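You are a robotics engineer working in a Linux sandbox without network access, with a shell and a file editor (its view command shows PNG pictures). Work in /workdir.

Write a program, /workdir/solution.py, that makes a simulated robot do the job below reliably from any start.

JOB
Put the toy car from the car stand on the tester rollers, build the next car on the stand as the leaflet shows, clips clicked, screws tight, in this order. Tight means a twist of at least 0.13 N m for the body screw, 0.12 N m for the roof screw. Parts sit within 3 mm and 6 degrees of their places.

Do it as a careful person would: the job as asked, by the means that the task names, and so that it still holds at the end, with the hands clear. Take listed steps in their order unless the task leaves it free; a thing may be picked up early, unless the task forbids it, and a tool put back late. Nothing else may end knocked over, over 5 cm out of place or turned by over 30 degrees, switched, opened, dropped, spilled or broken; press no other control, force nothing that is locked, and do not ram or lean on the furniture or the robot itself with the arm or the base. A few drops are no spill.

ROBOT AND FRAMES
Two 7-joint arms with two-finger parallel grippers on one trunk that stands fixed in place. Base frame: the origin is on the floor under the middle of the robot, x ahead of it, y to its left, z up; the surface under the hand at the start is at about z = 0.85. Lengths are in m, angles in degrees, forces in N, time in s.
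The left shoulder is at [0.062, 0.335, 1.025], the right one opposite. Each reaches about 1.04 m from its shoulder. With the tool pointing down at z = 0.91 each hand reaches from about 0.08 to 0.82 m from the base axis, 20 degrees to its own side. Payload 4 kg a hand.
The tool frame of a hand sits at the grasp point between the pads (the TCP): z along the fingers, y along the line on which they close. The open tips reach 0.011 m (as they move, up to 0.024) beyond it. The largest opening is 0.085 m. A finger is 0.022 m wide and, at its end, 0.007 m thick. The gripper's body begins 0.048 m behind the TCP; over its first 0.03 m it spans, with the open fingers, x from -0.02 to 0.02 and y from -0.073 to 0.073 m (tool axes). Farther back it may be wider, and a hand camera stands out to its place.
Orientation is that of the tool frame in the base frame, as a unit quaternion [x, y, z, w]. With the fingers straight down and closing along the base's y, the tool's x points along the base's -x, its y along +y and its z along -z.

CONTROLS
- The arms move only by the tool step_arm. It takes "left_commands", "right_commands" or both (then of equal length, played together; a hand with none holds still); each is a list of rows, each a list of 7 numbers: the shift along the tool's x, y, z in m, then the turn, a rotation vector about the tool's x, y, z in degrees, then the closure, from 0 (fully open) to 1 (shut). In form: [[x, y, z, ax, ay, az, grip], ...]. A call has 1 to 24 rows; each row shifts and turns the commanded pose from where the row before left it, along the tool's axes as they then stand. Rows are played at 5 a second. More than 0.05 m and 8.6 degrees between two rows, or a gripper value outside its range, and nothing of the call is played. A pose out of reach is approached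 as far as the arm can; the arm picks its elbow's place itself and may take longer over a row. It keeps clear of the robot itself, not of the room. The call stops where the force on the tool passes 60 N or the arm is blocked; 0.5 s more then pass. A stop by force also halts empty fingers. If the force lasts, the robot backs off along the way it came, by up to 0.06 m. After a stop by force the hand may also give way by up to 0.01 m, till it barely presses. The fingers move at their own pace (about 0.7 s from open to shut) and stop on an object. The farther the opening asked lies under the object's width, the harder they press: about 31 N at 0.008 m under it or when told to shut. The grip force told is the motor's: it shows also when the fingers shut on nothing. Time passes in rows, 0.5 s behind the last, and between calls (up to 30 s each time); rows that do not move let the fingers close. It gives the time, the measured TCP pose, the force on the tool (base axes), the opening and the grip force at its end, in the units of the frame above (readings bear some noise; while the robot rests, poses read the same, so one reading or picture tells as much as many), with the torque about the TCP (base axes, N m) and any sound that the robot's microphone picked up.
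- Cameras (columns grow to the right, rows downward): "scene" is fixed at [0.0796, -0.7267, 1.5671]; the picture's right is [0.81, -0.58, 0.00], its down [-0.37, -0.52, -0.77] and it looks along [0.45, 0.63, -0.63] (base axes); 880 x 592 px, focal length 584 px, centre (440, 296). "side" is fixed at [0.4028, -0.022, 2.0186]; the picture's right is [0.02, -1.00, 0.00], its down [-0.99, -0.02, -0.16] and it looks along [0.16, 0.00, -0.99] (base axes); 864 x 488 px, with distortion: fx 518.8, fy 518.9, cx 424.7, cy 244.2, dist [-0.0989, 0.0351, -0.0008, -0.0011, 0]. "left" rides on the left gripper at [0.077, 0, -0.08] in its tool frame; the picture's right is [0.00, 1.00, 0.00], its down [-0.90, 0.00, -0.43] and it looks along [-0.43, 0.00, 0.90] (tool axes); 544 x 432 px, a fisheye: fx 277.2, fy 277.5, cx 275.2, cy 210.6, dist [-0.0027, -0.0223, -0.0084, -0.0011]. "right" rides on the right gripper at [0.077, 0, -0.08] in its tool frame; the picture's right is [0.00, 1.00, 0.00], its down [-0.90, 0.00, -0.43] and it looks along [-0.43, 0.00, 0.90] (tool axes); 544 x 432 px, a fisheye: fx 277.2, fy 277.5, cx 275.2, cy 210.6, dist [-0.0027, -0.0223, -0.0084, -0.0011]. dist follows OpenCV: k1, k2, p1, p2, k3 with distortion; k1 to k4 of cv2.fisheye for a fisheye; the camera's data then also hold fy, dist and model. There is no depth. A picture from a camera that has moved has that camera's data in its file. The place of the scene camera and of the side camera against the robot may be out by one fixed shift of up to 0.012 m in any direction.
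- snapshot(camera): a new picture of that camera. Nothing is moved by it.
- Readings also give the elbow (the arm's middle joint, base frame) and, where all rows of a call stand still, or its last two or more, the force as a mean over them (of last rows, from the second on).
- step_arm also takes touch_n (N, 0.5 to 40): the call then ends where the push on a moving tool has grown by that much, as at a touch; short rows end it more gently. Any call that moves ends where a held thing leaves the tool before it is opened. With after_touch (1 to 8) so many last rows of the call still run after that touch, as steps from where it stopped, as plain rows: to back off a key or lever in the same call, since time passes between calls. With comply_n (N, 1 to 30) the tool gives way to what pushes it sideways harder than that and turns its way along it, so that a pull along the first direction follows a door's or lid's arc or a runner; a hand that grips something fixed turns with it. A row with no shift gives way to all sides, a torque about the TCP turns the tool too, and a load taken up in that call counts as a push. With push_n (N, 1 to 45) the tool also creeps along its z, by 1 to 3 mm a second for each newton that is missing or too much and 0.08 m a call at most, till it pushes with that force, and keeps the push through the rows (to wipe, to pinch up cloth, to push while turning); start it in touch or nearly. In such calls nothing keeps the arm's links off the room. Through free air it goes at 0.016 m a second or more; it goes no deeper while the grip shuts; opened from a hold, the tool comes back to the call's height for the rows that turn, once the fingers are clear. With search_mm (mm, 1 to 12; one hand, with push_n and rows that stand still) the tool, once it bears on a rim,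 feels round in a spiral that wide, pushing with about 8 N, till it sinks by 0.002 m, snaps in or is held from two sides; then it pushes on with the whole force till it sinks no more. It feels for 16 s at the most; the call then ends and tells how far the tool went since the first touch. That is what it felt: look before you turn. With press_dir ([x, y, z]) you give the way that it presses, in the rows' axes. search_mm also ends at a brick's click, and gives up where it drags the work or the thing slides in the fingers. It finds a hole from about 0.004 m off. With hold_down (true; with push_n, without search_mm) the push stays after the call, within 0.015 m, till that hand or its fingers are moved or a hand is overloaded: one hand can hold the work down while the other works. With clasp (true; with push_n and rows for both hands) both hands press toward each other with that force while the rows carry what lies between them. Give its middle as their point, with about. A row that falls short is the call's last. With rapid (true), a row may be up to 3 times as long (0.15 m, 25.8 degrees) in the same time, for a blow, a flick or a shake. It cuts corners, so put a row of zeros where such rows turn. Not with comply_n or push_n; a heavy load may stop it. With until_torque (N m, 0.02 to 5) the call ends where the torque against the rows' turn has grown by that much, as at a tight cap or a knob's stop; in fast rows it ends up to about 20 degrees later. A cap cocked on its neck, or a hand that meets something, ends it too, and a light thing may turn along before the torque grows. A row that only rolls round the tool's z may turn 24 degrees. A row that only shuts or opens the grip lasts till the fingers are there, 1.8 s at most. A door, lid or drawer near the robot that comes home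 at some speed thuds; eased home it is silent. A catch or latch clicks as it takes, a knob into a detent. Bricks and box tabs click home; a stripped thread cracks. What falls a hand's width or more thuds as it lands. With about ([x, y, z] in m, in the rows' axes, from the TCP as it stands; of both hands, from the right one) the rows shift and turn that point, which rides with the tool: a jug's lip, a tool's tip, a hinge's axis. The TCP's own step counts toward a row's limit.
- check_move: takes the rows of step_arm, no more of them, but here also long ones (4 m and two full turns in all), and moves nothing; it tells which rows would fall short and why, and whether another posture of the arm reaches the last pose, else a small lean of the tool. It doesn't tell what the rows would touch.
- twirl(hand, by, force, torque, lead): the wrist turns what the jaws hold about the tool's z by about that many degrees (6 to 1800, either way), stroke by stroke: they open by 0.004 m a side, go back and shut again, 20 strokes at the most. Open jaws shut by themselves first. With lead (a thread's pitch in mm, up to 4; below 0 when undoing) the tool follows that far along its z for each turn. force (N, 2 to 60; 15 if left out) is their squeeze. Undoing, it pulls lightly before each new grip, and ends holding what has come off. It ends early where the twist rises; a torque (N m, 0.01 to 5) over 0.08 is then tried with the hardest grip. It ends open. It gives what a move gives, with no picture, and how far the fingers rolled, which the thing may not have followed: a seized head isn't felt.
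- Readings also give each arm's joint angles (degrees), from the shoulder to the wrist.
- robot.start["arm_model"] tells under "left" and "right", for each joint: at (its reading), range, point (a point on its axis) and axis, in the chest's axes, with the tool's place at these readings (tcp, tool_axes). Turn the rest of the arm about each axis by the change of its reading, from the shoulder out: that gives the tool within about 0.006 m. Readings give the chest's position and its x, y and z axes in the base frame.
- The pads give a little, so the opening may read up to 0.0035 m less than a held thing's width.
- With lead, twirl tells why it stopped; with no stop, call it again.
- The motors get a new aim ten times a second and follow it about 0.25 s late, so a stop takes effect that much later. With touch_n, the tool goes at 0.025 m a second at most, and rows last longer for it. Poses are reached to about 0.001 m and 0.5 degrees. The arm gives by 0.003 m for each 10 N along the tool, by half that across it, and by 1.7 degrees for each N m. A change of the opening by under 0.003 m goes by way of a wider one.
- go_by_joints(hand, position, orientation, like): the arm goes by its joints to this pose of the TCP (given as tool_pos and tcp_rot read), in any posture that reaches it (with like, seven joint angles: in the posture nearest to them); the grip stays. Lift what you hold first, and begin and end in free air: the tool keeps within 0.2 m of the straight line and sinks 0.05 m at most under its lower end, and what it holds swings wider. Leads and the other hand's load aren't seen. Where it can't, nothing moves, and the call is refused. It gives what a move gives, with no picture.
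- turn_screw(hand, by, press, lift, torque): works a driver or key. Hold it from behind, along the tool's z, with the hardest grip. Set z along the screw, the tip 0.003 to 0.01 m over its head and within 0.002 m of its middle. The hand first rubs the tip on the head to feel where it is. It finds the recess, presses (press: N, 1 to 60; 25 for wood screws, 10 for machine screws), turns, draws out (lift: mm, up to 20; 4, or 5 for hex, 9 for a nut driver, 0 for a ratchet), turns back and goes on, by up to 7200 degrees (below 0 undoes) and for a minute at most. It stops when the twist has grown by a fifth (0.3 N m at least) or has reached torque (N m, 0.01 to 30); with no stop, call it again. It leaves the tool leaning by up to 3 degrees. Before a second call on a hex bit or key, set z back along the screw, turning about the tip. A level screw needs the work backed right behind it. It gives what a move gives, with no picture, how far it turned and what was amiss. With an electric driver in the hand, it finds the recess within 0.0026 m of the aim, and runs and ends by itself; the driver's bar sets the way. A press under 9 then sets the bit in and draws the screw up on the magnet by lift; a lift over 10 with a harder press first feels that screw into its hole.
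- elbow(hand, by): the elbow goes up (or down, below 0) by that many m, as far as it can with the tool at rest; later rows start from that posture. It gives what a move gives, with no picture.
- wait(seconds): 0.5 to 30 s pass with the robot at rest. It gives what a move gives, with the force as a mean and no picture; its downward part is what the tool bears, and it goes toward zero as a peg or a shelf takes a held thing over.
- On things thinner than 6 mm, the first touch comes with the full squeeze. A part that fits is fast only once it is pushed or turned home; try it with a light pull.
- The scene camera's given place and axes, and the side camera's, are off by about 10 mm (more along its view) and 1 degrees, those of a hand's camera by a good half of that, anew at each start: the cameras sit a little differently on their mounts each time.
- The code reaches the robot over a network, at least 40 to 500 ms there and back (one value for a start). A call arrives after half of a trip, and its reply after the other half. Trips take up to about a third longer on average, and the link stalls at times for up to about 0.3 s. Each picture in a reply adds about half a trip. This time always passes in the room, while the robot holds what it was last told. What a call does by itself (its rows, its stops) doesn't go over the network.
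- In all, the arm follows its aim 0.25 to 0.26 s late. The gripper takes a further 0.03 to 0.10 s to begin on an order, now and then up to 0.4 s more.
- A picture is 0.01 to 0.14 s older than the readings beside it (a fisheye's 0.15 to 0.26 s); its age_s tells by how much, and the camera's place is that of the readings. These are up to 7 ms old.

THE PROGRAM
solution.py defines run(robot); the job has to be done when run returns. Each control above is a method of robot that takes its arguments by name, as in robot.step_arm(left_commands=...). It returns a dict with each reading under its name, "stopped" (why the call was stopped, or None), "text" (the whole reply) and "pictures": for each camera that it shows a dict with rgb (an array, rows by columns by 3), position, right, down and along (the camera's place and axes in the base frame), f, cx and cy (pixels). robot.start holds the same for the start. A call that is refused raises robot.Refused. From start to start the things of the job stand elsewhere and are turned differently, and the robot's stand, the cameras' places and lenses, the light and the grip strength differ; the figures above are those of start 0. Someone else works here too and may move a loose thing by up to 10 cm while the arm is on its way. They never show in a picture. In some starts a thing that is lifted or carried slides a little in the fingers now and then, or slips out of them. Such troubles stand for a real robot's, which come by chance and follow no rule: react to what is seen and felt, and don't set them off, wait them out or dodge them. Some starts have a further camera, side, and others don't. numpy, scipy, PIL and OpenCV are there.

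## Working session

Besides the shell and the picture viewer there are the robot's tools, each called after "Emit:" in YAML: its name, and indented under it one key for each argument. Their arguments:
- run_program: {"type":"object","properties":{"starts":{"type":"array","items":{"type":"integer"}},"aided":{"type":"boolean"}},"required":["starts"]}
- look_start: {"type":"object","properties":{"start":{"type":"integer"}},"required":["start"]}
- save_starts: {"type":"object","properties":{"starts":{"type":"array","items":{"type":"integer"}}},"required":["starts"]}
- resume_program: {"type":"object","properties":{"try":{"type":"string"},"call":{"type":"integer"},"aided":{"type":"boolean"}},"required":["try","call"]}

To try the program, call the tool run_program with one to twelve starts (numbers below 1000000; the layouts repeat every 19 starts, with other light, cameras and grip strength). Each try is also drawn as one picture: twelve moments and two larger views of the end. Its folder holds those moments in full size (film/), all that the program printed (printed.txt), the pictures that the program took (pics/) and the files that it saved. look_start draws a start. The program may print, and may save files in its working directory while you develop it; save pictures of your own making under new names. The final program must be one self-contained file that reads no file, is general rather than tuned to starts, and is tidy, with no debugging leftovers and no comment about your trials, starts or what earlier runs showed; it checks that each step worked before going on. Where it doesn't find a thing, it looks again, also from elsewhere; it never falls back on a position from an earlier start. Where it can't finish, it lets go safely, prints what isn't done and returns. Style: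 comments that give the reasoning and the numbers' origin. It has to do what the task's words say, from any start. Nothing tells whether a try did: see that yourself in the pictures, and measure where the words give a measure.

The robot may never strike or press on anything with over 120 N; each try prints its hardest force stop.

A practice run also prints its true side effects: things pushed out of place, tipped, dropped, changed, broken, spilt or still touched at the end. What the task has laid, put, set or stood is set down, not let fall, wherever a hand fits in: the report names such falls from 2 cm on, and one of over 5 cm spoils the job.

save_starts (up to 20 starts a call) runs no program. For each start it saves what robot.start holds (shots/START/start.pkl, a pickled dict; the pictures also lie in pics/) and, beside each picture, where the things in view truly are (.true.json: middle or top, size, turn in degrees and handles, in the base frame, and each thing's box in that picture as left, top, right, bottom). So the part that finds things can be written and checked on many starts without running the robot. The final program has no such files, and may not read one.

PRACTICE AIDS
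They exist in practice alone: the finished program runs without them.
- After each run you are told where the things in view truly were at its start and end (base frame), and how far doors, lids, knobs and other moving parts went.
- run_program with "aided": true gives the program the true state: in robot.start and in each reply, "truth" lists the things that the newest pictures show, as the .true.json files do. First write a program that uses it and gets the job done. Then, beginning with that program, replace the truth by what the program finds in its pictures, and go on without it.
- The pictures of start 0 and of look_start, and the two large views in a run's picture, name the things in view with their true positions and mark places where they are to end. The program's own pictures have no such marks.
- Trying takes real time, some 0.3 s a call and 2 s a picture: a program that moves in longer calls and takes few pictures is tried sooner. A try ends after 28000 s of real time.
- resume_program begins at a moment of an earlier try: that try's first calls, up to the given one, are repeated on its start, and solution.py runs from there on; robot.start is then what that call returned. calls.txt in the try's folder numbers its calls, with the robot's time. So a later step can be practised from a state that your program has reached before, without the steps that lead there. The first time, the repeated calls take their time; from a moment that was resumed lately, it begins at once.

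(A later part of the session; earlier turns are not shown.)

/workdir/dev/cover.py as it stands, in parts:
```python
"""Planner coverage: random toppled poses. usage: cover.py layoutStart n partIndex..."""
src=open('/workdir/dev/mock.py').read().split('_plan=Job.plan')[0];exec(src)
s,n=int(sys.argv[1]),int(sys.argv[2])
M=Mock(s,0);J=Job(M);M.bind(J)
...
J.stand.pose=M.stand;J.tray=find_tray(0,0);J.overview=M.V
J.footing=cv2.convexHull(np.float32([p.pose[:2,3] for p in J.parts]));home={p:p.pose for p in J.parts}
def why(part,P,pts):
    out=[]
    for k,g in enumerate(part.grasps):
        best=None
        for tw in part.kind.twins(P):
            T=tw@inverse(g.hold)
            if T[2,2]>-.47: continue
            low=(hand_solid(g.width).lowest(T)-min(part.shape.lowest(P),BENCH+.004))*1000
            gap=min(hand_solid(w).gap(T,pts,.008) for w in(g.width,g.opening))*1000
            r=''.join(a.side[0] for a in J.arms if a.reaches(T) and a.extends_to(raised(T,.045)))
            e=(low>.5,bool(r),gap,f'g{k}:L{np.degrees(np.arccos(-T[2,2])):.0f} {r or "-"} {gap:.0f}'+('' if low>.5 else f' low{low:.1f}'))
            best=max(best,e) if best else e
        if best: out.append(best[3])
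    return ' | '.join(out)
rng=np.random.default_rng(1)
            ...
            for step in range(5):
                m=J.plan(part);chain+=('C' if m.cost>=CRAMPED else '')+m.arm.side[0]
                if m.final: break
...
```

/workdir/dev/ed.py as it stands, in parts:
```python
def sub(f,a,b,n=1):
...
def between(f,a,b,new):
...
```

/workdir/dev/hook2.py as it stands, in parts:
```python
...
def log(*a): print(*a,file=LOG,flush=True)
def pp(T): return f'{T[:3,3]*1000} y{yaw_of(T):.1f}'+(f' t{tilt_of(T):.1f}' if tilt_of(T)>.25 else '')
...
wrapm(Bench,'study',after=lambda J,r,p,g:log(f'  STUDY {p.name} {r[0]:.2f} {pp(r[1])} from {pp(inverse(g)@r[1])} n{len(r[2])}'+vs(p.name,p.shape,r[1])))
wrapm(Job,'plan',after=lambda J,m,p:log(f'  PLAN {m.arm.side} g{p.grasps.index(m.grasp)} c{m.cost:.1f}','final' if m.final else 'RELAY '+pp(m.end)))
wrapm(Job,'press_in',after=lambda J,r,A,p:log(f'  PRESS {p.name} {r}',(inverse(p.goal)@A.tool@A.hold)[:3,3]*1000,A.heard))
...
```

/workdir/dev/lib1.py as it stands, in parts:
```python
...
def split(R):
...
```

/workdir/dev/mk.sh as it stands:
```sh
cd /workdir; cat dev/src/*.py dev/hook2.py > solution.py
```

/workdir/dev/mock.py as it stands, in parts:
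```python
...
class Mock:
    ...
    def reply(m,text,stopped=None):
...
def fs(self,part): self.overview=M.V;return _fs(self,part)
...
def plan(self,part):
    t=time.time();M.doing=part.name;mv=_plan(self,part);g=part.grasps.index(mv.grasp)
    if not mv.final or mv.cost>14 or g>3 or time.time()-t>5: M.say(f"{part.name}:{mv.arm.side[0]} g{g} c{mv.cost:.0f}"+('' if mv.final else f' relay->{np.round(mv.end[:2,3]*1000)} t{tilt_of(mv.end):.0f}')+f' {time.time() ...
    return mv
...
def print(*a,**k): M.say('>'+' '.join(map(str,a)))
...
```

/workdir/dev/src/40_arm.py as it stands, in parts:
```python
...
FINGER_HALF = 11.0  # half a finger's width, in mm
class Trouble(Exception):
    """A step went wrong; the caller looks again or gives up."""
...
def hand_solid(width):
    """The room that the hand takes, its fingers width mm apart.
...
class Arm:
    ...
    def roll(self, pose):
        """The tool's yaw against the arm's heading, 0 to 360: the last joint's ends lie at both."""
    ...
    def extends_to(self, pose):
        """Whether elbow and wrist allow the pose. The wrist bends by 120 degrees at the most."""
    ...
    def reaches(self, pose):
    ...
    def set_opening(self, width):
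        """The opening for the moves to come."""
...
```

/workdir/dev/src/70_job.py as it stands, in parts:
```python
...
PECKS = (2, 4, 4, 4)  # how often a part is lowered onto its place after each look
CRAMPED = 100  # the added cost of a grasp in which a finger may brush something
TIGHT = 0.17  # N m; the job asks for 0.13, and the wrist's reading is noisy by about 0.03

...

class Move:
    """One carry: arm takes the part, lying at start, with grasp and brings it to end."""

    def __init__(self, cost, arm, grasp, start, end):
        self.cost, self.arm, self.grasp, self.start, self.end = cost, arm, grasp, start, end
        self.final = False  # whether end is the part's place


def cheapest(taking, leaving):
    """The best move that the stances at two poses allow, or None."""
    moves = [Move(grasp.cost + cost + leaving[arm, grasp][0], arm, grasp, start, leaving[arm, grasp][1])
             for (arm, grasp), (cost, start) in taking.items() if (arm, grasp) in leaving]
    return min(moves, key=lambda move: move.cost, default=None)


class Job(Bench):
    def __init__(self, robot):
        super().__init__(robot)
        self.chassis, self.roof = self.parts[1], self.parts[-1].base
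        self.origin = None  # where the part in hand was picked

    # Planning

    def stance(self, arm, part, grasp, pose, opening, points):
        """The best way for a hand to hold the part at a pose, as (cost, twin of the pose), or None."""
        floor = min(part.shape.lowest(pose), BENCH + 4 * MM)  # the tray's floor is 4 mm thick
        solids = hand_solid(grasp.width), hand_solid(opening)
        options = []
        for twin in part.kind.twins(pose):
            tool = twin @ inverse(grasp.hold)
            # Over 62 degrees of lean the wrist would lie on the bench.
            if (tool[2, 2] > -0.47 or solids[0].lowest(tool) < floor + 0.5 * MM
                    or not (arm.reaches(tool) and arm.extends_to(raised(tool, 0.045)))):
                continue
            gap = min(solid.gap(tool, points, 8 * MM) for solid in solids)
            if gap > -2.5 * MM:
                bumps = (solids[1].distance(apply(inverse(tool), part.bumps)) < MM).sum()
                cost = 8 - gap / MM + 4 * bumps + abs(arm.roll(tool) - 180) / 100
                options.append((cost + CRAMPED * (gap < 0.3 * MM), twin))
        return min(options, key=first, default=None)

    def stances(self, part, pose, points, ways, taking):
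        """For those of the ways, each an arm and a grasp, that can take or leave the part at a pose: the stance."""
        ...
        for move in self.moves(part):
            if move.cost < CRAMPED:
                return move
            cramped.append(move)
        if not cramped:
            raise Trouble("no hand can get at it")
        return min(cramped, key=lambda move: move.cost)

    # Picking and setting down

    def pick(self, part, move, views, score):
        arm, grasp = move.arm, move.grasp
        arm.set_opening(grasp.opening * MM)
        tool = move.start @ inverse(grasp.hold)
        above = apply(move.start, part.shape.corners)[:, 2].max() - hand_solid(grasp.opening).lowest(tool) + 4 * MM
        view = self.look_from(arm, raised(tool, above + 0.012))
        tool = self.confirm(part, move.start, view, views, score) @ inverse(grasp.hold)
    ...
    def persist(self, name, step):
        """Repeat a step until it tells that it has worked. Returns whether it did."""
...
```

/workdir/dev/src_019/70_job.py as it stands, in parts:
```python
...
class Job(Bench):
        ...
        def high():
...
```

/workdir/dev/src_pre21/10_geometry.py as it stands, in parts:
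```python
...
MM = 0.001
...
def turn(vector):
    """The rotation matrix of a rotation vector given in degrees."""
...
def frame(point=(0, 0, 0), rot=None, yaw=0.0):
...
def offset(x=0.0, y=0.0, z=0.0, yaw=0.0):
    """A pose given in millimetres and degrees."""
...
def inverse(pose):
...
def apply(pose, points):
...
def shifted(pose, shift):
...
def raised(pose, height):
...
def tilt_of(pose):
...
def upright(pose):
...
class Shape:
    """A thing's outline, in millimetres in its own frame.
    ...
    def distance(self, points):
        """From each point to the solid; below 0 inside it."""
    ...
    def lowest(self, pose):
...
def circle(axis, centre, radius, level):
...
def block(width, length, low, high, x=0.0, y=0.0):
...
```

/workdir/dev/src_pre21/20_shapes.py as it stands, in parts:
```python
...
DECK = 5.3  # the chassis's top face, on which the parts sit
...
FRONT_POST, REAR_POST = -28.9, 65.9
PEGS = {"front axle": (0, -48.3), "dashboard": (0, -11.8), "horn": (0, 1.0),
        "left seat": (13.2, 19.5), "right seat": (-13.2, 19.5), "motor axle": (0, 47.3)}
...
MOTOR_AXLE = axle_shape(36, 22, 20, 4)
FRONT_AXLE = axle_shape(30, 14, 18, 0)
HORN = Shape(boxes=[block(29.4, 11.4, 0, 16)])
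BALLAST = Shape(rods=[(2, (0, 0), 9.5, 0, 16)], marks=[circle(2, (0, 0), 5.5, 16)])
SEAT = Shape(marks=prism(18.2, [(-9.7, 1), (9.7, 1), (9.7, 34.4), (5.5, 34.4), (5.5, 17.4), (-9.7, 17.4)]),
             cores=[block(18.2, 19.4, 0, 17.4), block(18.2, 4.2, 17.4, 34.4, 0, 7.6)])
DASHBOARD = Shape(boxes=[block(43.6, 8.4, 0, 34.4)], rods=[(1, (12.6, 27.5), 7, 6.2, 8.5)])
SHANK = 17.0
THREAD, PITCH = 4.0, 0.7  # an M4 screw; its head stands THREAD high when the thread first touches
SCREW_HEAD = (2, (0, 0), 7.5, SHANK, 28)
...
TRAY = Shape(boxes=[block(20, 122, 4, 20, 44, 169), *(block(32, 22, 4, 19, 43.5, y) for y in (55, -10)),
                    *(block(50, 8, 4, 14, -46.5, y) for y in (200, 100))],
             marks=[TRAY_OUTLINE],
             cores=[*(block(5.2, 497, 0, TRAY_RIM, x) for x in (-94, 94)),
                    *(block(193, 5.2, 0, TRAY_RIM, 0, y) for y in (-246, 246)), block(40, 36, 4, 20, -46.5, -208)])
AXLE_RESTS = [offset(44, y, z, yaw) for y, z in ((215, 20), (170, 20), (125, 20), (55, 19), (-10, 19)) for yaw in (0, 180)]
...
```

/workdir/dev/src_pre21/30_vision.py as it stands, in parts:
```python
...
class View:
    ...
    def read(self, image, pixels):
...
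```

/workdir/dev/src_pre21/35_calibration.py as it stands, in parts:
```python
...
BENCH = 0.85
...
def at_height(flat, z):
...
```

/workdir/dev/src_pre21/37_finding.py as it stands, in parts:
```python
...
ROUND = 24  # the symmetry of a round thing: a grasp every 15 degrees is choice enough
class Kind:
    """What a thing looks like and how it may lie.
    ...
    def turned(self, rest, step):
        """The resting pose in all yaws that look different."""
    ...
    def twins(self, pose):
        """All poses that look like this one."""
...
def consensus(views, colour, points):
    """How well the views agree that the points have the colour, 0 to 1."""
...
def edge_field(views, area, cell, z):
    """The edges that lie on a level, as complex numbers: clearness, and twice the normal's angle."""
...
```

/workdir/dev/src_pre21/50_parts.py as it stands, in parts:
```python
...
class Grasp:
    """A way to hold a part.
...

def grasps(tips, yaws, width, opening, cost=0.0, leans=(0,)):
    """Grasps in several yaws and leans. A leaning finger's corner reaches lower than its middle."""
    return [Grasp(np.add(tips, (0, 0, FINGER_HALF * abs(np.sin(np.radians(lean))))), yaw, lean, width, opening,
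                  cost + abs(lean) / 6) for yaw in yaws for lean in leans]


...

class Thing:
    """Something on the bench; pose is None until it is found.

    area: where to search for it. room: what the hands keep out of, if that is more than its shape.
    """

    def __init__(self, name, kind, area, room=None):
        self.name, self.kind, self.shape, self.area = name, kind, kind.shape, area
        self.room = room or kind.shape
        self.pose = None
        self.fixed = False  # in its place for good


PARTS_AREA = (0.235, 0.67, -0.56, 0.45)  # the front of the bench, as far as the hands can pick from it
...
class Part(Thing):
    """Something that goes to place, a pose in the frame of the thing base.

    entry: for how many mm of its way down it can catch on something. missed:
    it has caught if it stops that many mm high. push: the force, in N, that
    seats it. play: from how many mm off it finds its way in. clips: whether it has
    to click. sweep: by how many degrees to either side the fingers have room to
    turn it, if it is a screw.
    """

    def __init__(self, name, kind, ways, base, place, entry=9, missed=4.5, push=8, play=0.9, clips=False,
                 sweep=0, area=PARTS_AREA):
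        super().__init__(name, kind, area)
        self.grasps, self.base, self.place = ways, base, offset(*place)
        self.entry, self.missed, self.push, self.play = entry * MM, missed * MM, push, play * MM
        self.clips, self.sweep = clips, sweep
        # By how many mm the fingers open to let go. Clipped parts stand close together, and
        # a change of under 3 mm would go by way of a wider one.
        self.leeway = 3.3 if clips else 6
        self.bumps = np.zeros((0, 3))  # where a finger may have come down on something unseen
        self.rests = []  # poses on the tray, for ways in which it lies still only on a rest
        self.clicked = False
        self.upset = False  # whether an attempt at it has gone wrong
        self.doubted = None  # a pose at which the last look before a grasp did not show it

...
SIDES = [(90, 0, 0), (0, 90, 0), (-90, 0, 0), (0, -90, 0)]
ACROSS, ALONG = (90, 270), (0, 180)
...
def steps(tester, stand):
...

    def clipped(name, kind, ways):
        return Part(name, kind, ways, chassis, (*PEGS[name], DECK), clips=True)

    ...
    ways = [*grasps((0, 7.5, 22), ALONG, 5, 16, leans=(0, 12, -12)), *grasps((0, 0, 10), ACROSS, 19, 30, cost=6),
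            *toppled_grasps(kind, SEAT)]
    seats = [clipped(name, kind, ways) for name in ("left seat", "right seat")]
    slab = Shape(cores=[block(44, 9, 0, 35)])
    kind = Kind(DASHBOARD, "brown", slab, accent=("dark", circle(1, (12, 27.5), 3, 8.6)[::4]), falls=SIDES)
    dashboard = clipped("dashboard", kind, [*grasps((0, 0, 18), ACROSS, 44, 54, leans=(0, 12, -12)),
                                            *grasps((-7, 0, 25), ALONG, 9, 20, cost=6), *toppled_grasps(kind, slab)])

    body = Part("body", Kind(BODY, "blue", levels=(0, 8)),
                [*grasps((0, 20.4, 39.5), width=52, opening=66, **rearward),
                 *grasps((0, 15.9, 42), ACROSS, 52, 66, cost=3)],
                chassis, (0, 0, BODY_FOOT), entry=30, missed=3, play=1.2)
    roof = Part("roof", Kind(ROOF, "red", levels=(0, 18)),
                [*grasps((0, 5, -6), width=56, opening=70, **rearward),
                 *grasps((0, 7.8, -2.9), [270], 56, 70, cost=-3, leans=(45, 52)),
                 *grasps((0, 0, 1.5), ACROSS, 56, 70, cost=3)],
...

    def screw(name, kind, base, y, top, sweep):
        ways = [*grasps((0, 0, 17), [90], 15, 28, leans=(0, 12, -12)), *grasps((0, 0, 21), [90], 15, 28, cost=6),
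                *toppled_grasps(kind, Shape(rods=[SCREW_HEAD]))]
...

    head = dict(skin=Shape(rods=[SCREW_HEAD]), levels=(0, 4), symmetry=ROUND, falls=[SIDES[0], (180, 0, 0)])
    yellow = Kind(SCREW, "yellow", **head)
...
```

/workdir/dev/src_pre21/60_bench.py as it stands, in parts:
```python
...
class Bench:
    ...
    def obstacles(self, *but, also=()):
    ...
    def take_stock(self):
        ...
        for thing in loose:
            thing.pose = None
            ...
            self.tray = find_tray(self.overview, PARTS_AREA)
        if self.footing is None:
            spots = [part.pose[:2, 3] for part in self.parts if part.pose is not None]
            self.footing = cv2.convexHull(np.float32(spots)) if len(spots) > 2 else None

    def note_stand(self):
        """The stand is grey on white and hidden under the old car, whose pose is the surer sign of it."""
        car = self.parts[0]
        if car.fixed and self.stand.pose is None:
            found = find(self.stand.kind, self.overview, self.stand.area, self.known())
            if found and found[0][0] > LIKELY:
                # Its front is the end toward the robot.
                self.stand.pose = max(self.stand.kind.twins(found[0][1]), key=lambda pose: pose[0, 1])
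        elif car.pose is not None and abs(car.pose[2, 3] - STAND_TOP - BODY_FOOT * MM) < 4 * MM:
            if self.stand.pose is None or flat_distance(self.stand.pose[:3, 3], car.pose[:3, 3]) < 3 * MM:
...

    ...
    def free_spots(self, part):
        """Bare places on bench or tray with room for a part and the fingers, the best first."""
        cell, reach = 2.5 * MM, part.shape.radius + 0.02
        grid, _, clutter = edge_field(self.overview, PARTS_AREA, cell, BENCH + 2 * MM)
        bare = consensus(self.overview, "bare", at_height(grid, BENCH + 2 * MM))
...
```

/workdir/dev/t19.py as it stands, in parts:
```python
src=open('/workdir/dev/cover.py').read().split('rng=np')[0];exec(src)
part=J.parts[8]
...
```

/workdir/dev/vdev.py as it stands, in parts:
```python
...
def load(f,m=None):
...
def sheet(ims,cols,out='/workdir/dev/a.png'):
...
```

View /workdir/runs/020_start50/film.png

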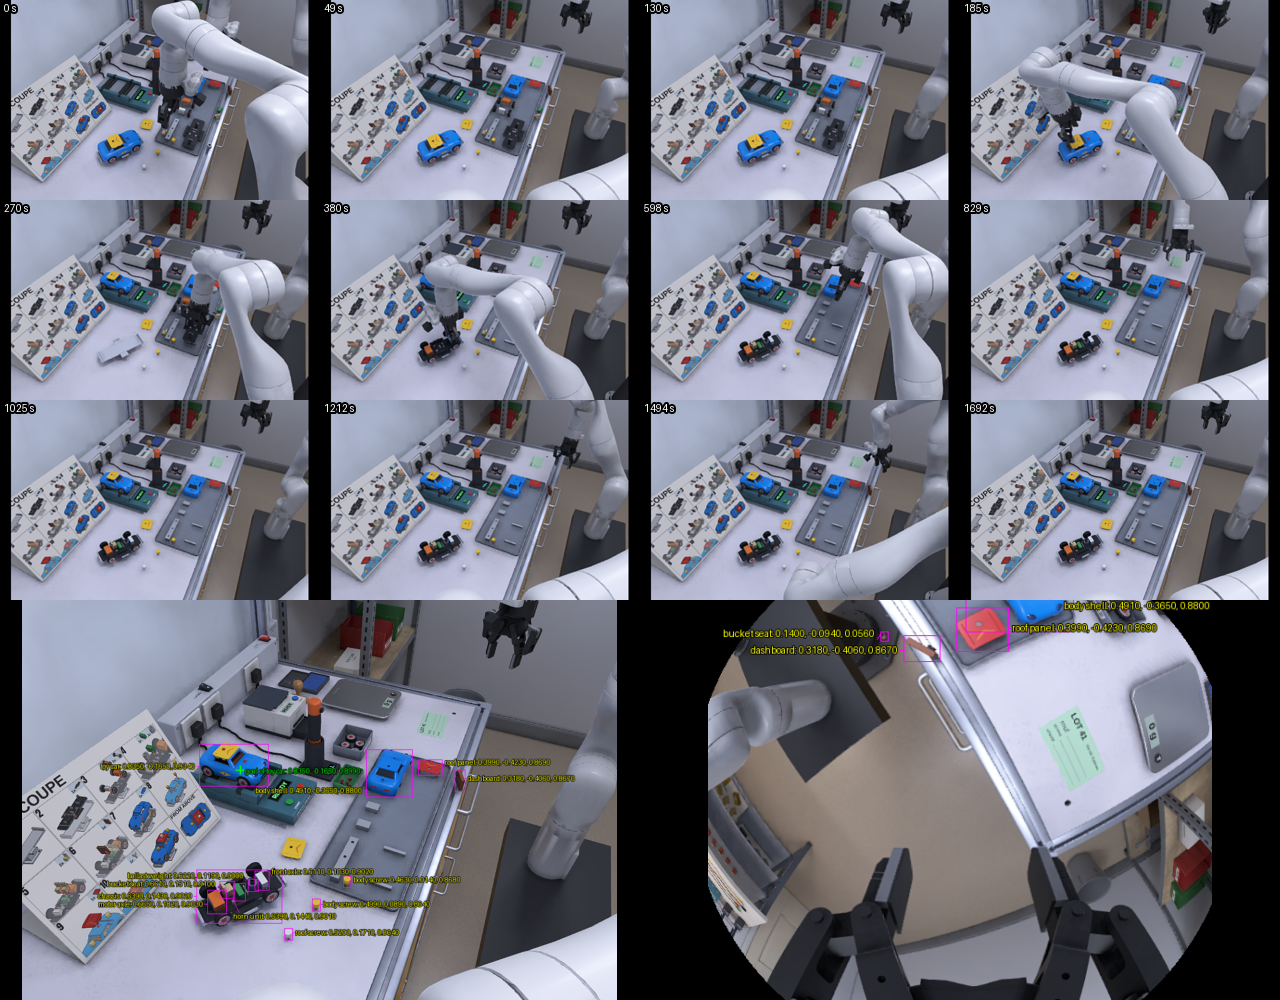

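```bash
cd /workdir; python3 - <<'E'
exec(open('dev/ed.py').read())
between('50_parts.py','def grasps(tips','class Thing:','''def grasps(tips, yaws, width, opening, cost=0.0, leans=(0,), rest=np.eye(4)):
    """Grasps in several yaws and leans. A leaning finger's corner reaches lower than its middle."""
    return [Grasp(np.add(tips, (0, 0, FINGER_HALF * abs(np.sin(np.radians(lean))))), yaw, lean, width, opening,
                  cost + abs(lean) / 6, rest) for yaw in yaws for lean in leans]


def spare_grasps(kind, bulk):
    """Grasps on a part's bulk from all sides, however it lies: to fetch it out of a tight place or to stand it up.

    One that leans by 60 degrees toward a toppled part's foot leans by 30 the other way
    once the part is stood up, and either way the hand stays clear of the bench.
    """
    found = []
    for rest in kind.rests:
        centre, corners = apply(rest, bulk.middle) / MM, apply(rest, bulk.corners) / MM
        # The pads' lower corner goes 6 mm under the bulk's middle or, beside a rim, 5 mm under its top.
        deep, shallow = max(centre[2] - 6, 1.8), corners[:, 2].max() - 5
        variants = ((0, deep, 8), (30, deep, 10), (45, deep, 10), (60, deep, 10), (0, shallow, 15))
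        headings = [0] if kind.symmetry == ROUND and abs(rest[2, 2]) > 0.9 else [0, 90, 180, 270]
        for heading, (lean, level, cost) in itertools.product(headings, variants):
            way, across = turn([0, 0, heading]).T[:2]
            whole = apply(rest, kind.shape.corners) / MM - centre
            width = round(np.ptp(corners @ across))
            if np.ptp(whole @ across) < width + 1:  # nothing juts out toward the pads
                # A leaning finger reaches past the middle, but leaves 7 mm of the part free to stand on.
                tips = centre + way * (min(7.5, (whole @ way).max() - 7) * (lean > 30))
                tips[2] = level + FINGER_HALF * np.sin(np.radians(lean))
                found.append(Grasp(tips, heading + 180, lean, width, width + 8, cost, rest))
    return found


''')
sub('50_parts.py','''    entry: for how many mm of its way down it can catch on something. missed:
    it has caught if it stops that many mm high. push: the force, in N, that
    seats it. play: from how many mm off it finds its way in. clips: whether it has
    to click. sweep: by how many degrees to either side the fingers have room to
    turn it, if it is a screw.
''','''    ways: the grasps in which it is fitted. spares: those that only serve to set it
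    down elsewhere. entry: for how many mm of its way down it can catch on something.
    missed: it has caught if it stops that many mm high. push: the force, in N, that
    seats it. play: from how many mm off it finds its way in. clips: whether it has
    to click. sweep: by how many degrees to either side the fingers have room to
    turn it, if it is a screw.
''')
sub('50_parts.py','''    def __init__(self, name, kind, ways, base, place, entry=9, missed=4.5, push=8, play=0.9, clips=False,
                 sweep=0, area=PARTS_AREA):
        super().__init__(name, kind, area)
        self.grasps, self.base, self.place = ways, base, offset(*place)
''','''    def __init__(self, name, kind, ways, base, place, spares=(), entry=9, missed=4.5, push=8, play=0.9,
                 clips=False, sweep=0, area=PARTS_AREA):
        super().__init__(name, kind, area)
        self.grasps, self.spares, self.base, self.place = ways, spares, base, offset(*place)
''')
between('50_parts.py','    def clipped(name','    body = Part("body"','''    def clipped(name, kind, ways, spares):
        return Part(name, kind, ways, chassis, (*PEGS[name], DECK), spares, clips=True)

    # Beside the motor's block the wheels leave room only for the fingers' thin ends. A deeper
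    # hold is from front and rear, off the middle, where the fingers pass the chassis's post.
    # Off its rest the block swings forward until its corner bears. It is righted by its top rear corner.
    kind = Kind(MOTOR_AXLE, "orange", Shape(cores=[block(36, 22, 0, 20)]), (0, 8), falls=[(98, 0, 0)])
    on_its_face, on_its_head = (frame(rot=turn([angle, 0, 0])) for angle in (90, 180))
    motor_axle = clipped("motor axle", kind,
                         [*grasps((17, 0, 6), ALONG, 22, 31), *grasps((-17, 0, 6), ALONG, 22, 31),
                          *grasps((0, 0, 14.5), ACROSS, 36, 42, cost=12, leans=(0, 12, -12))],
                         [Grasp((0, 11, 12.1), 270, -41, 36, 41, 14),
                          *grasps((0, -10, -2), ALONG, 20, 30, 14, (0, 20, 35), on_its_face)])
    motor_axle.rests = AXLE_RESTS
    # The front axle's block swings right round, and is righted in two quarter turns.
    wheels = Shape(cores=[block(10, 26, 0, 18, x) for x in (-36, 36)])
    kind = Kind(FRONT_AXLE, "black", wheels, (0, 9), symmetry=2, falls=[(90, 0, 0), (180, 0, 0)])
    front_axle = clipped("front axle", kind,
                         [*grasps((0, 0, 7), [90], 30, 33, leans=(0, 12, -12)),
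                          *grasps((0, 0, 12.3), [90], 30, 36, cost=8, leans=(0, 12, -12))],
                         [Grasp((0, 1.7, 6.5), 270, -35, 30, 33, 14), Grasp((0, 2.2, 2.5), 270, -125, 30, 33, 14),
                          *grasps((0, 0, -11), [0], 14, 24, 14, (0, 20, 35), on_its_head)])
    front_axle.rests = [pose @ lying for lying in (np.eye(4), shifted(on_its_face, (0, 0.009, 0.007)))
                        for pose in AXLE_RESTS]

    kind = Kind(HORN, "green", symmetry=2, falls=SIDES[:2])
    # The fingers are wider than the horn: beside a rim they take it off their middle.
    horn = clipped("horn", kind,
                   [*grasps((0, 0, 6.5), [90], 30, 40, leans=(0, 12, -12)),
                    *(grasps((0, y, 6.5), [90], 30, 40, cost=1.5)[0] for y in (-5, 5)),
                    *grasps((0, 0, 10.5), [90], 30, 40, cost=9), *grasps((0, 0, 10.5), [0], 12, 22, cost=10)],
                   spare_grasps(kind, HORN))
    kind = Kind(BALLAST, "grey", levels=(0, 4), symmetry=ROUND, rings=(9.5, 5.5),
                accent=("dark", circle(2, (0, 0), 2, 16.1)[::4]), falls=SIDES[:1])
    ballast = Part("ballast ring", kind, [*grasps((0, 2, 5), [90], 18, 30), *grasps((0, 0, 10), [90], 18, 30, cost=5)],
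                   chassis, (0, FRONT_POST, DECK), spare_grasps(kind, BALLAST), entry=23, missed=12, play=0.6)
    kind = Kind(SEAT, "tan", falls=SIDES)
    ways = [*grasps((0, 7.5, 22), ALONG, 5, 16, leans=(0, 12, -12)), *grasps((0, 0, 10), ACROSS, 19, 30, cost=6)]
    seats = [clipped(name, kind, ways, spare_grasps(kind, SEAT)) for name in ("left seat", "right seat")]
    slab = Shape(cores=[block(44, 9, 0, 35)])
    kind = Kind(DASHBOARD, "brown", slab, accent=("dark", circle(1, (12, 27.5), 3, 8.6)[::4]), falls=SIDES)
    dashboard = clipped("dashboard", kind,
                        [*grasps((0, 0, 18), ACROSS, 44, 54, leans=(0, 12, -12)), *grasps((-7, 0, 25), ALONG, 9, 20, cost=6)],
                        spare_grasps(kind, slab))

''')
between('50_parts.py','        ways = [*grasps((0, 0, 17), [90], 15','    head = dict(','''        ways = [*grasps((0, 0, 17), [90], 15, 28, leans=(0, 12, -12)), *grasps((0, 0, 21), [90], 15, 28, cost=6)]
        return Part(name, kind, ways, base, (0, y, top - SHANK + THREAD), spare_grasps(kind, Shape(rods=[SCREW_HEAD])),
                    entry=13, missed=8.5, push=4, play=1.2, sweep=sweep)

''')
sub('70_job.py','CRAMPED = 100  # the added cost of a grasp in which a finger may brush something\n','ROOMS = (0.3, -1.0, -2.5)  # mm between the hand and other things: if need be, a finger may brush one\n')
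between('70_job.py','class Move:','    # Picking and setting down','''class Move:
    """One carry: arm takes the part, lying at start, with grasp and brings it to end."""

    def __init__(self, cost, arm, grasp, start, end):
        self.cost, self.arm, self.grasp, self.start, self.end = cost, arm, grasp, start, end
        self.final = False  # whether end is the part's place


class Planner:
    """Finds the next move for a part, in which the hand keeps room m from all else."""

    def __init__(self, bench, part, room):
        self.bench, self.part, self.room = bench, part, room
        self.points = bench.obstacles(part)
        self.fitting, self.all = (list(itertools.product(bench.arms, grasps))
                                  for grasps in (part.grasps, [*part.grasps, *part.spares]))

    @functools.cached_property
    def spots(self):
        return self.bench.free_spots(self.part)

    def stance(self, arm, grasp, pose, opening):
        """The best way for a hand to hold the part at a pose, as (cost, twin of the pose), or None."""
        floor = min(self.part.shape.lowest(pose), BENCH + 4 * MM)  # the tray's floor is 4 mm thick
        solids = hand_solid(grasp.width), hand_solid(opening)
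        options = []
        for twin in self.part.kind.twins(pose):
            tool = twin @ inverse(grasp.hold)
            # Over 62 degrees of lean the wrist would lie on the bench.
            if (tool[2, 2] > -0.47 or solids[0].lowest(tool) < floor + 0.5 * MM
                    or not (arm.reaches(tool) and arm.extends_to(raised(tool, 0.045)))):
                continue
            gap = min(solid.gap(tool, self.points, 8 * MM) for solid in solids)
            if gap > self.room:
                bumps = (solids[1].distance(apply(inverse(tool), self.part.bumps)) < MM).sum()
                options.append((8 - gap / MM + 4 * bumps + abs(arm.roll(tool) - 180) / 100, twin))
        return min(options, key=first, default=None)

    def takings(self, pose, ways):
        """Those of the ways, each an arm and a grasp, that can take the part at a pose, with their stances."""
        found = [(arm, grasp, self.stance(arm, grasp, pose, grasp.opening)) for arm, grasp in ways]
        return sorted((entry for entry in found if entry[2]), key=lambda entry: entry[1].cost + entry[2][0])

    def carry(self, takings, end):
        """The best move that starts with one of the takings and leaves the part at end, or None."""
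        best = None
        for arm, grasp, (cost, start) in takings:
            if best and best.cost < grasp.cost + cost:
                break
            leaving = self.stance(arm, grasp, end, grasp.width + self.part.leeway)
            if leaving and (not best or grasp.cost + cost + leaving[0] < best.cost):
                best = Move(grasp.cost + cost + leaving[0], arm, grasp, start, leaving[1])
        return best

    def places(self, rest, count=None):
        """Poses in which the part can be set down, lying as in rest."""
        rests = [pose for pose in self.part.rests if abs(tilt_of(pose) - tilt_of(rest)) < 5]
        if rests:
            return [self.bench.tray @ pose for pose in rests if self.bench.tray is not None]
        return [shifted(pose, [*spot, BENCH]) for spot in self.spots[:count] for pose in self.part.kind.turned(rest, 45)]

    def step_ahead(self, pose):
        """A move from a pose to the part's place or, if it lies toppled, one that rights it by a quarter turn."""
        if upright(pose):
            return self.carry(self.takings(pose, self.fitting), self.part.goal)
        nearer = max((rest for rest in self.part.kind.rests if tilt_of(rest) < max(tilt_of(pose) - 30, 1)), key=tilt_of)
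        takings = self.takings(pose, self.all)
        return next(filter(None, (self.carry(takings, end) for end in self.places(nearer, 3))), None)

    def next_move(self):
        """The move to the part's place, else one to a free spot, upright if it can be, from which there is a way on."""
        pose = self.part.pose
        move = self.step_ahead(pose) if upright(pose) else None
        if move:
            move.final = True
            return move
        takings = self.takings(pose, self.all)
        ends = (end for rest in self.part.kind.rests if takings and tilt_of(rest) < tilt_of(pose) + 30
                for end in self.places(rest))
        return next((move for end in ends if (move := self.carry(takings, end)) and self.step_ahead(end)), None)


class Job(Bench):
    def __init__(self, robot):
        super().__init__(robot)
        self.chassis, self.roof = self.parts[1], self.parts[-1].base
        self.origin = None  # where the part in hand was picked

    def plan(self, part):
        for room in ROOMS:
            if move := Planner(self, part, room * MM).next_move():
                return move
        raise Trouble("no hand can get at it")

''')
between('60_bench.py','        if self.footing is None:\n            spots','    def note_stand','''        if self.footing is None:
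            self.note_footing()

    def note_footing(self):
        """The bench is under all the parts. The tray lies along its front edge, which goes on past the stand."""
        spots = [part.pose[:3, 3] for part in self.parts if part.pose is not None]
        if self.tray is not None and self.stand.pose is not None:
            x, y, _ = apply(inverse(self.tray), self.stand.pose[:3, 3])
            spots += list(apply(self.tray, [(TRAY.low[0], TRAY.low[1], 0), (TRAY.low[0], y + 0.08, 0), (x, y + 0.08, 0)]))
        if len(spots) > 2:
            self.footing = cv2.convexHull(np.float32(spots)[:, :2].copy())

''')
sub('60_bench.py','part.shape.radius + 0.02\n','part.shape.radius + 0.015\n')
s=open('dev/cover.py').read()
s=s.replace("J.footing=cv2.convexHull(np.float32([p.pose[:2,3] for p in J.parts]))","J.note_footing()").replace("enumerate(part.grasps)","enumerate([*part.grasps,*part.spares])").replace("('C' if m.cost>=CRAMPED else '')","('C' if ROOM[0]<0 else '')").replace("np.arccos(-T[2,2])","np.arccos(min(1,-T[2,2]))")
s=s.replace("def why(","ROOM=[0];_nm=Planner.next_move\ndef nm(P): ROOM[0]=P.room;return _nm(P)\nPlanner.next_move=nm\ndef why(")
s=s.replace("if best: out.append(best[3])\n    return ' | '.join(out)","if best: out.append(best)\n    return ' | '.join(b[3] for b in sorted(out)[::-1][:4])")
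open('dev/cover.py','w').write(s)
s=open('dev/mock.py').read().replace("g=part.grasps.index(mv.grasp)","g=[*part.grasps,*part.spares].index(mv.grasp)");open('dev/mock.py','w').write(s)
s=open('dev/hook2.py').read().replace("p.grasps.index(m.grasp)","[*p.grasps,*p.spares].index(m.grasp)");open('dev/hook2.py','w').write(s)
E
(timeout 550 python3 dev/cover.py 19 14 2 4 6 10 > /tmp/c1.txt 2>&1 &) ; timeout 550 python3 dev/cover.py 22 14 3 5 8 > /tmp/c2.txt 2>&1; sleep 60; cut -c1-330 /tmp/c1.txt /tmp/c2.txt
```

```text
    ! tray xy [124. 303.] z [ 1.   0.2 -0.1] x [-0.2  1.   0. ] gap 9 g15:L21 lr -6 | g14:L8 l -7 | g11:L8 l -7 | g12:L21 l -7
    ! tray xy [168. 266.] z [-0.  -1.  -0.1] x [ 1. -0.  0.] gap 4 g10:L57 r -4 | g15:L21 lr -6 | g14:L8 lr -7 | g11:L8 lr -7
    ! tray xy [152. 263.] z [-0.1  1.  -0.1] x [-1.  -0.1  0. ] gap 11 g14:L8 l -7 | g11:L8 l -7 | g12:L21 lr -7 | g13:L36 lr -7
motor axle 0s rl ! lll lll lll lrl rll lll ! lrl ll rll ! ll
    ! tray xy [177. 302.] z [-0.9 -0.4  0. ] x [ 0.4 -0.9  0. ] gap 18 g40:L60 r -5 | g33:L30 lr -10 | g25:L30 lr -12 | g15:L30 lr -12
horn 1s rl rl lll rl ll rl ! lll rl lll rl rl rl rl
left seat 1s lll rll rl rl lll rll ll rl rll ll lll ll rll rll
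    ! tray xy [217. 379.] z [-0.4 -0.9  0. ] x [ 0.9 -0.4  0. ] gap 18 g18:L0 l -19 | g13:L0 l -19 | g16:L45 l -20 | g10:L30 lr -20
    Cll tray xy [120. 358.] z [-0.1  1.   0. ] x [-1.  -0.1  0. ] gap 20 g18:L30 lr 0 | g13:L30 lr 0 | g12:L60 l -1 | g7:L30 l -1
    ! tray xy [205. 393.] z [-0.  0. -1.] x [-1.  -0.2  0. ] gap 5 g22:L60 l -10 | g21:L45 l -14 | g17:L30 l -19 | g23:L0 l -19
    Crrl tray xy [147. 395.] z [-0.1 -1.   0. ] x [ 1.  -0.1  0. ] gap 21 g13:L30 lr -1 | g18:L30 lr -1 | g17:L60 l -4 | g16:L45 l -6
front body screw 5s ! Cll lrl ll ! lrl lrl lrl Crrl ll lrl lrl lrl lrl
    Clll tray xy [124. 312.] z [ 0.  0. -1.] x [-0.2  1.   0. ] gap 2 g7:L55 lr -0 | g9:L20 l -6 | g10:L35 lr -6 | g8:L0 l -6
    ! tray xy [139. 285.] z [-0. -0. -1.] x [ 0.5 -0.8  0. ] gap 2 g7:L55 lr -4 | g8:L0 l -6 | g9:L20 l -6 | g10:L35 l -7
    Crlll tray xy [153. 261.] z [-0.  0. -1.] x [-0.8 -0.6  0. ] gap 3 g10:L35 lr 0 | g9:L20 lr -1 | g8:L0 l -5 | g7:L55 l -14
    Crlll tray xy [137. 263.] z [-0.  0. -1.] x [-1.  -0.2  0. ] gap 1 g10:L35 lr -0 | g9:L20 lr -2 | g7:L55 r -4 | g8:L0 l -4
    ! tray xy [169. 270.] z [-0.  0. -1.] x [-0.8 -0.6  0. ] gap 7 g8:L0 l -6 | g9:L20 lr -6 | g10:L35 lr -6 | g7:L55 l -13
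    ! tray xy [172. 283.] z [ 0. -0. -1.] x [0.7 0.7 0. ] gap 1 g9:L20 lr -6 | g10:L35 lr -6 | g8:L0 l -6 | g7:L55 l -13
front axle 0s Clll ! Crlll rll Crlll llll llll lll ! lll ! lll lll lll
    ! tray xy [137. 319.] z [0.8 0.6 0. ] x [-0.6  0.8  0. ] gap 14 g21:L60 l -4 | g19:L60 l -6 | g25:L60 lr -6 | g20:L60 l -6
    ! tray xy [157. 301.] z [ 0.9 -0.3  0. ] x [0.3 0.9 0. ] gap 14 g11:L60 lr -5 | g10:L60 lr -6 | g9:L60 lr -6 | g21:L15 l -6
    Crll tray xy [154. 289.] z [-1.   0.2  0. ] x [-0.2 -1.   0. ] gap 14 g21:L60 lr 0 | g19:L60 lr -3 | g20:L60 lr -3 | g18:L45 lr -4
ballast ring 3s lll lll lll ! ! lll lll lll rl Crll rl lll lll lll
    Clll tray xy [143. 292.] z [0.9 0.4 0. ] x [-0.4  0.9  0. ] gap 21 g36:L60 lr -2 | g34:L30 lr -4 | g35:L45 lr -6 | g21:L60 r -9
    ! tray xy [172. 311.] z [-1.  -0.2  0. ] x [ 0.2 -1.   0. ] gap 21 g24:L30 lr -15 | g31:L60 r -16 | g16:L30 lr -17 | g76:L30 l -18
    ! tray xy [149. 304.] z [-0.9  0.5  0. ] x [-0.5 -0.9  0. ] gap 21 g31:L60 lr -8 | g76:L30 lr -8 | g29:L30 lr -8 | g30:L45 lr -10
    ! tray xy [150. 316.] z [0.9 0.4 0. ] x [ 0.4 -0.9  0. ] gap 17 g54:L30 lr -12 | g56:L60 lr -14 | g59:L30 l -14 | g55:L45 lr -15
    ! tray xy [162. 339.] z [ 0. -1.  0.] x [-1. -0.  0.] gap 17 g62:L0 l -15 | g67:L0 l -18 | g57:L0 l -18 | g61:L60 lr -18
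dashboard 2s Clll lll ! ! lll rll rll rll lll ! lll lll lll !
```

```bash
cd /workdir; cat > dev/stress.py <<'E'

# ---- dev stress: drop parts on purpose to practise the recovery
ATTEMPTS=6
SR=[None];DONE=set();DROP=[None]
_travel=Bench.travel
def travel(J,arm,goal,rest=False):
    if SR[0] is None: SR[0]=np.random.default_rng(int(abs(J.left.reply['left_tool_pos'][0]*1e4+J.right.reply['right_tool_pos'][1]*1e8)))
    if arm.load and arm.load.name not in DONE:
        DONE.add(arm.load.name);r=SR[0]
        if r.random()<.5: DROP[0]=[arm,0 if r.random()<.35 else r.uniform(.05,.9),0]
    return _travel(J,arm,goal,rest)
Bench.travel=travel
_pl=Arm._play
def _play(A,poses,**o):
    d=DROP[0]
    if d and d[0] is A and A.load:
        d[2]+=1
        if d[2]==(1 if d[1]==0 else 2):
            DROP[0]=None;k=max(0,len(poses)-2) if d[1]==0 else int(d[1]*len(poses));k=min(k,len(poses)-1)
            if k: _pl(A,poses[:k])
            log(f'  DROP {A.load.name} share {d[1]:.2f} low {(A.load.room.lowest(A.tool@A.hold)-BENCH)*1000:.0f} at',pp(A.tool@A.hold))
            w=A.width;A.set_opening(w+(3.3 if A.load.name=='front axle' else 8)*MM);_pl(A,[poses[k]]*3)
            A.set_opening(0);_pl(A,[A.aim]);log('  DROP failed');poses=poses[k:]
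    return _pl(A,poses,**o)
Arm._play=_play
Job.tighten=lambda J,s:None
_sv=Bench.survey
def survey(J):
    if J.surveys>=2: raise Trouble('no more surveys')
    _sv(J)
Bench.survey=survey
_lo=Job.let_go
def run(robot):
    J=Job(robot);JOB[0]=J;bad=[]
    try:
        for p in J.parts:
            if 'screw' in p.name and p.name!='front body screw' and SR[0].random()<.6: continue
            if not J.persist(p.name,functools.partial(J.mount,p)):
                bad.append(p.name)
                if p.name in('chassis','body') or p.name=='roof': break
            if CLK[0]>2000: break
    except Exception: log(traceback.format_exc());print(traceback.format_exc()[-400:])
    log('END',bad,CLK[0],'s real',round(time.time()-T0),'rss',__import__('resource').getrusage(0).ru_maxrss//1024);print('bad',bad)
E
(timeout 560 python3 dev/mock.py 19 21 23:3 25:5 27 > /tmp/m1.txt 2>&1 &) ; timeout 560 python3 dev/mock.py 20 22:2 24:7 28 30 > /tmp/m2.txt 2>&1; sleep 15; cut -c1-1500 /tmp/m1.txt /tmp/m2.txt
```

```text
== 19 clock 1037 calls 316 cpu 29: horn:l g4 c8 0s | ballast ring:r g0 c1 relay->[386. 221.] t0 3s | left seat:r g2 c3 relay->[406. 251.] t0 0s | >all done
== 21 clock 948 calls 285 cpu 28: horn:l g6 c17 0s | >all done
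== 23:3 clock 1560 calls 467 cpu 47: [trouble motor axle -> [588.03  98.47] tilt 98] | >motor axle: it slipped out of the fingers | motor axle:l g10 c16 relay->[440. 100.] t0 0s | [trouble front axle -> [528.96 108.03] tilt 180] | >front axle: it slipped out of the fingers | front axle:l g8 c15 relay->[396. 301.] t180 2s | front axle:l g7 c18 relay->[440. 109.] t90 0s | front axle:l g6 c22 relay->[440. 100.] t0 0s | [trouble front body screw -> [465.23 -53.29] tilt 180] | horn:l g6 c22 0s | [trouble ballast ring -> [ 347.29 -265.47] tilt 0] | left seat:r g10 c12 relay->[416. 301.] t0 1s | [trouble dashboard -> [ 320.02 -173.74] tilt 90] | [trouble dashboard -> [ 275.37 -168.08] tilt 90] | dashboard:r g64 c22 relay->[444. 301.] t90 1s | dashboard:r g66 c17 relay->[426. 301.] t0 1s | [trouble dashboard -> [480.02 334.25] tilt 0] | [trouble front body screw -> [503.56 -42.14] tilt 0] | [trouble front body screw -> [534.88 -58.37] tilt 180] | front body screw:l g22 c12 relay->[406. 324.] t90 1s | [trouble front body screw -> [579.8  -32.32] tilt 0] | >front body screw: it is no longer where it was seen | >all done
== 25:5 clock 1452 calls 440 cpu 38: [trouble front axle -> [540.25  15.04] tilt 180] | >front axle: it slipped out of the fingers | front axle:l g7 c25 relay->[540. 159.] t90 0s | front axle:l g6 c22 relay->[540. 150.] t0 0s | horn:l g4 c8 0s | [trouble ballast ring -> [505.53 142.13] tilt 0] | >ballast ring: it slipped out of the fingers | [trouble ballast ring -> [486.17 140.83] tilt 0] | >ballast ring: it is no longer where it was seen | [trouble right seat -> [373.06 -88.67] tilt 90] | >right seat: it is no longer where it was seen | right seat:l g36 c12 relay->[486. 351.] t0 1s | [trouble roof screw -> [390.88 135.05] tilt 90] | >roof screw: it slipped out of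 the fingers | >roof screw: no hand can get at it | [trouble roof screw -> [414.23 144.45] tilt 90] | roof screw:r g13 c24 relay->[446. 314.] t90 1s | [trouble roof screw -> [461.65 344.06] tilt 90] | roof screw:r g7 c11 relay->[446. 291.] t0 1s | [trouble roof screw -> [495.68 316.07] tilt 90] | >roof screw: it slipped out of the fingers | >not done: roof screw, centring the new car
== 20 clock 937 calls 283 cpu 28: >all done
== 22:2 clock 1671 calls 501 cpu 57: chassis:l g5 c10 0s | [trouble motor axle -> [577.1  -78.78] tilt 98] | >motor axle: it slipped out of the fingers | motor axle:l g15 c25 relay->[426. 361.] t98 3s | motor axle:l g10 c16 relay->[490. 150.] t0 0s | [trouble ballast ring -> [ 420.79 -356.5 ] tilt 90] | >ballast ring: it is no longer where it was seen | ballast ring:l g8 c12 relay->[386. 359.] t90 1s | ballast ring:l g15 c11 relay->[386. 351.] t0 1s | [trouble ballast ring -> [423.08 413.09] tilt 90] | >ballast ring: it is no longer where it was seen | ballast ring:r g5 c12 relay->[386. 351.] t0 1s | [trouble left seat -> [443.45 198.23] tilt 0] | >left seat: it slipped out of the fingers | [trouble left seat -> [406.11 236.67] tilt 90] | left seat:l g36 c12 relay->[466. 351.] t0 1s | [trouble dashboard -> [ 308.95 -153.19] tilt 90] | >dashboard: it is no longer where it was seen | [trouble dashboard -> [ 288.78 -134.41] tilt 90] | dashboard:r g21 c11 relay->[476. 369.] t90 1s | dashboard:l g16 c12 relay->[476. 351.] t0 1s | >all done
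== 24:7 clock 633 calls 189 cpu 15: [trouble motor axle -> [532.84 -73.51] tilt 98] | >motor axle: it slipped out of the fingers | motor axle:r g14 c15 relay->[366. 221.] t98 2s | motor axle:l g10 c16 relay->[440. 100.] t0 0s | [trouble front axle -> [453.81  87.7 ] tilt 180] | >front axle: it slipped out of the fingers | >front axle: no hand can get at it | >not done: front axle, horn, ballast ring, left seat, right seat, dashboard, body, front body screw, rear body screw, roof, roof screw, centring the new car
== 28 clock 995 calls 299 cpu 27: motor axle:l g5 c16 0s | left seat:r g3 c1 relay->[396. 151.] t0 2s | dashboard:r g4 c4 0s | >all done
== 30 clock 969 calls 296 cpu 26: horn:l g4 c10 0s | ballast ring:l g1 c18 0s | right seat:r g14 c12 relay->[366. 351.] t0 2s | roof:l g4 c10 0s | >all done
```

```bash
cd /workdir; cat > dev/t20.py <<'E'
src=open('/workdir/dev/cover.py').read().split('rng=np')[0];exec(src)
part=J.parts[6];cell, reach = 2.5 * MM, part.shape.radius + 0.015
grid, _, clutter = edge_field(M.V, PARTS_AREA, cell, BENCH + 2 * MM)
bare = consensus(M.V, "bare", at_height(grid, BENCH + 2 * MM))
mess = cv2.blur(np.float32(clutter + np.maximum(0.7 - bare, 0)), (int(2 * reach / cell),) * 2)
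ims=[np.clip(x*255,0,255).astype(np.uint8) for x in (clutter,bare,mess*3)]
ims=[cv2.resize(cv2.cvtColor(i,cv2.COLOR_GRAY2BGR),None,fx=2,fy=2) for i in ims]
ims[2]=cv2.applyColorMap(ims[2],cv2.COLORMAP_JET)
for s in fs(J,part): cv2.circle(ims[2],(int((s[0]-PARTS_AREA[0])/cell*2),int((s[1]-PARTS_AREA[2])/cell*2)),4,(255,255,255),-1);__builtins__.print(s,mess[int((s[1]-PARTS_AREA[2])/cell),int((s[0]-PARTS_AREA[0])/cell)])
sheet(ims,3)
E
python3 dev/t20.py 19 1
```

```text
[0.41 0.25] 0.004391524
[0.46 0.25] 0.0046152635
[0.4 0.2] 0.005568594
[0.45 0.2 ] 0.007205478
[0.4  0.15] 0.01466608
[0.45 0.15] 0.01412342
[0.5 0.2] 0.014774043
[0.5  0.15] 0.016729882
[ 0.4  -0.24] 0.08629427
[ 0.4  -0.19] 0.08366199
[0.55 0.21] 0.061667703
[0.36 0.12] 0.38381782
```

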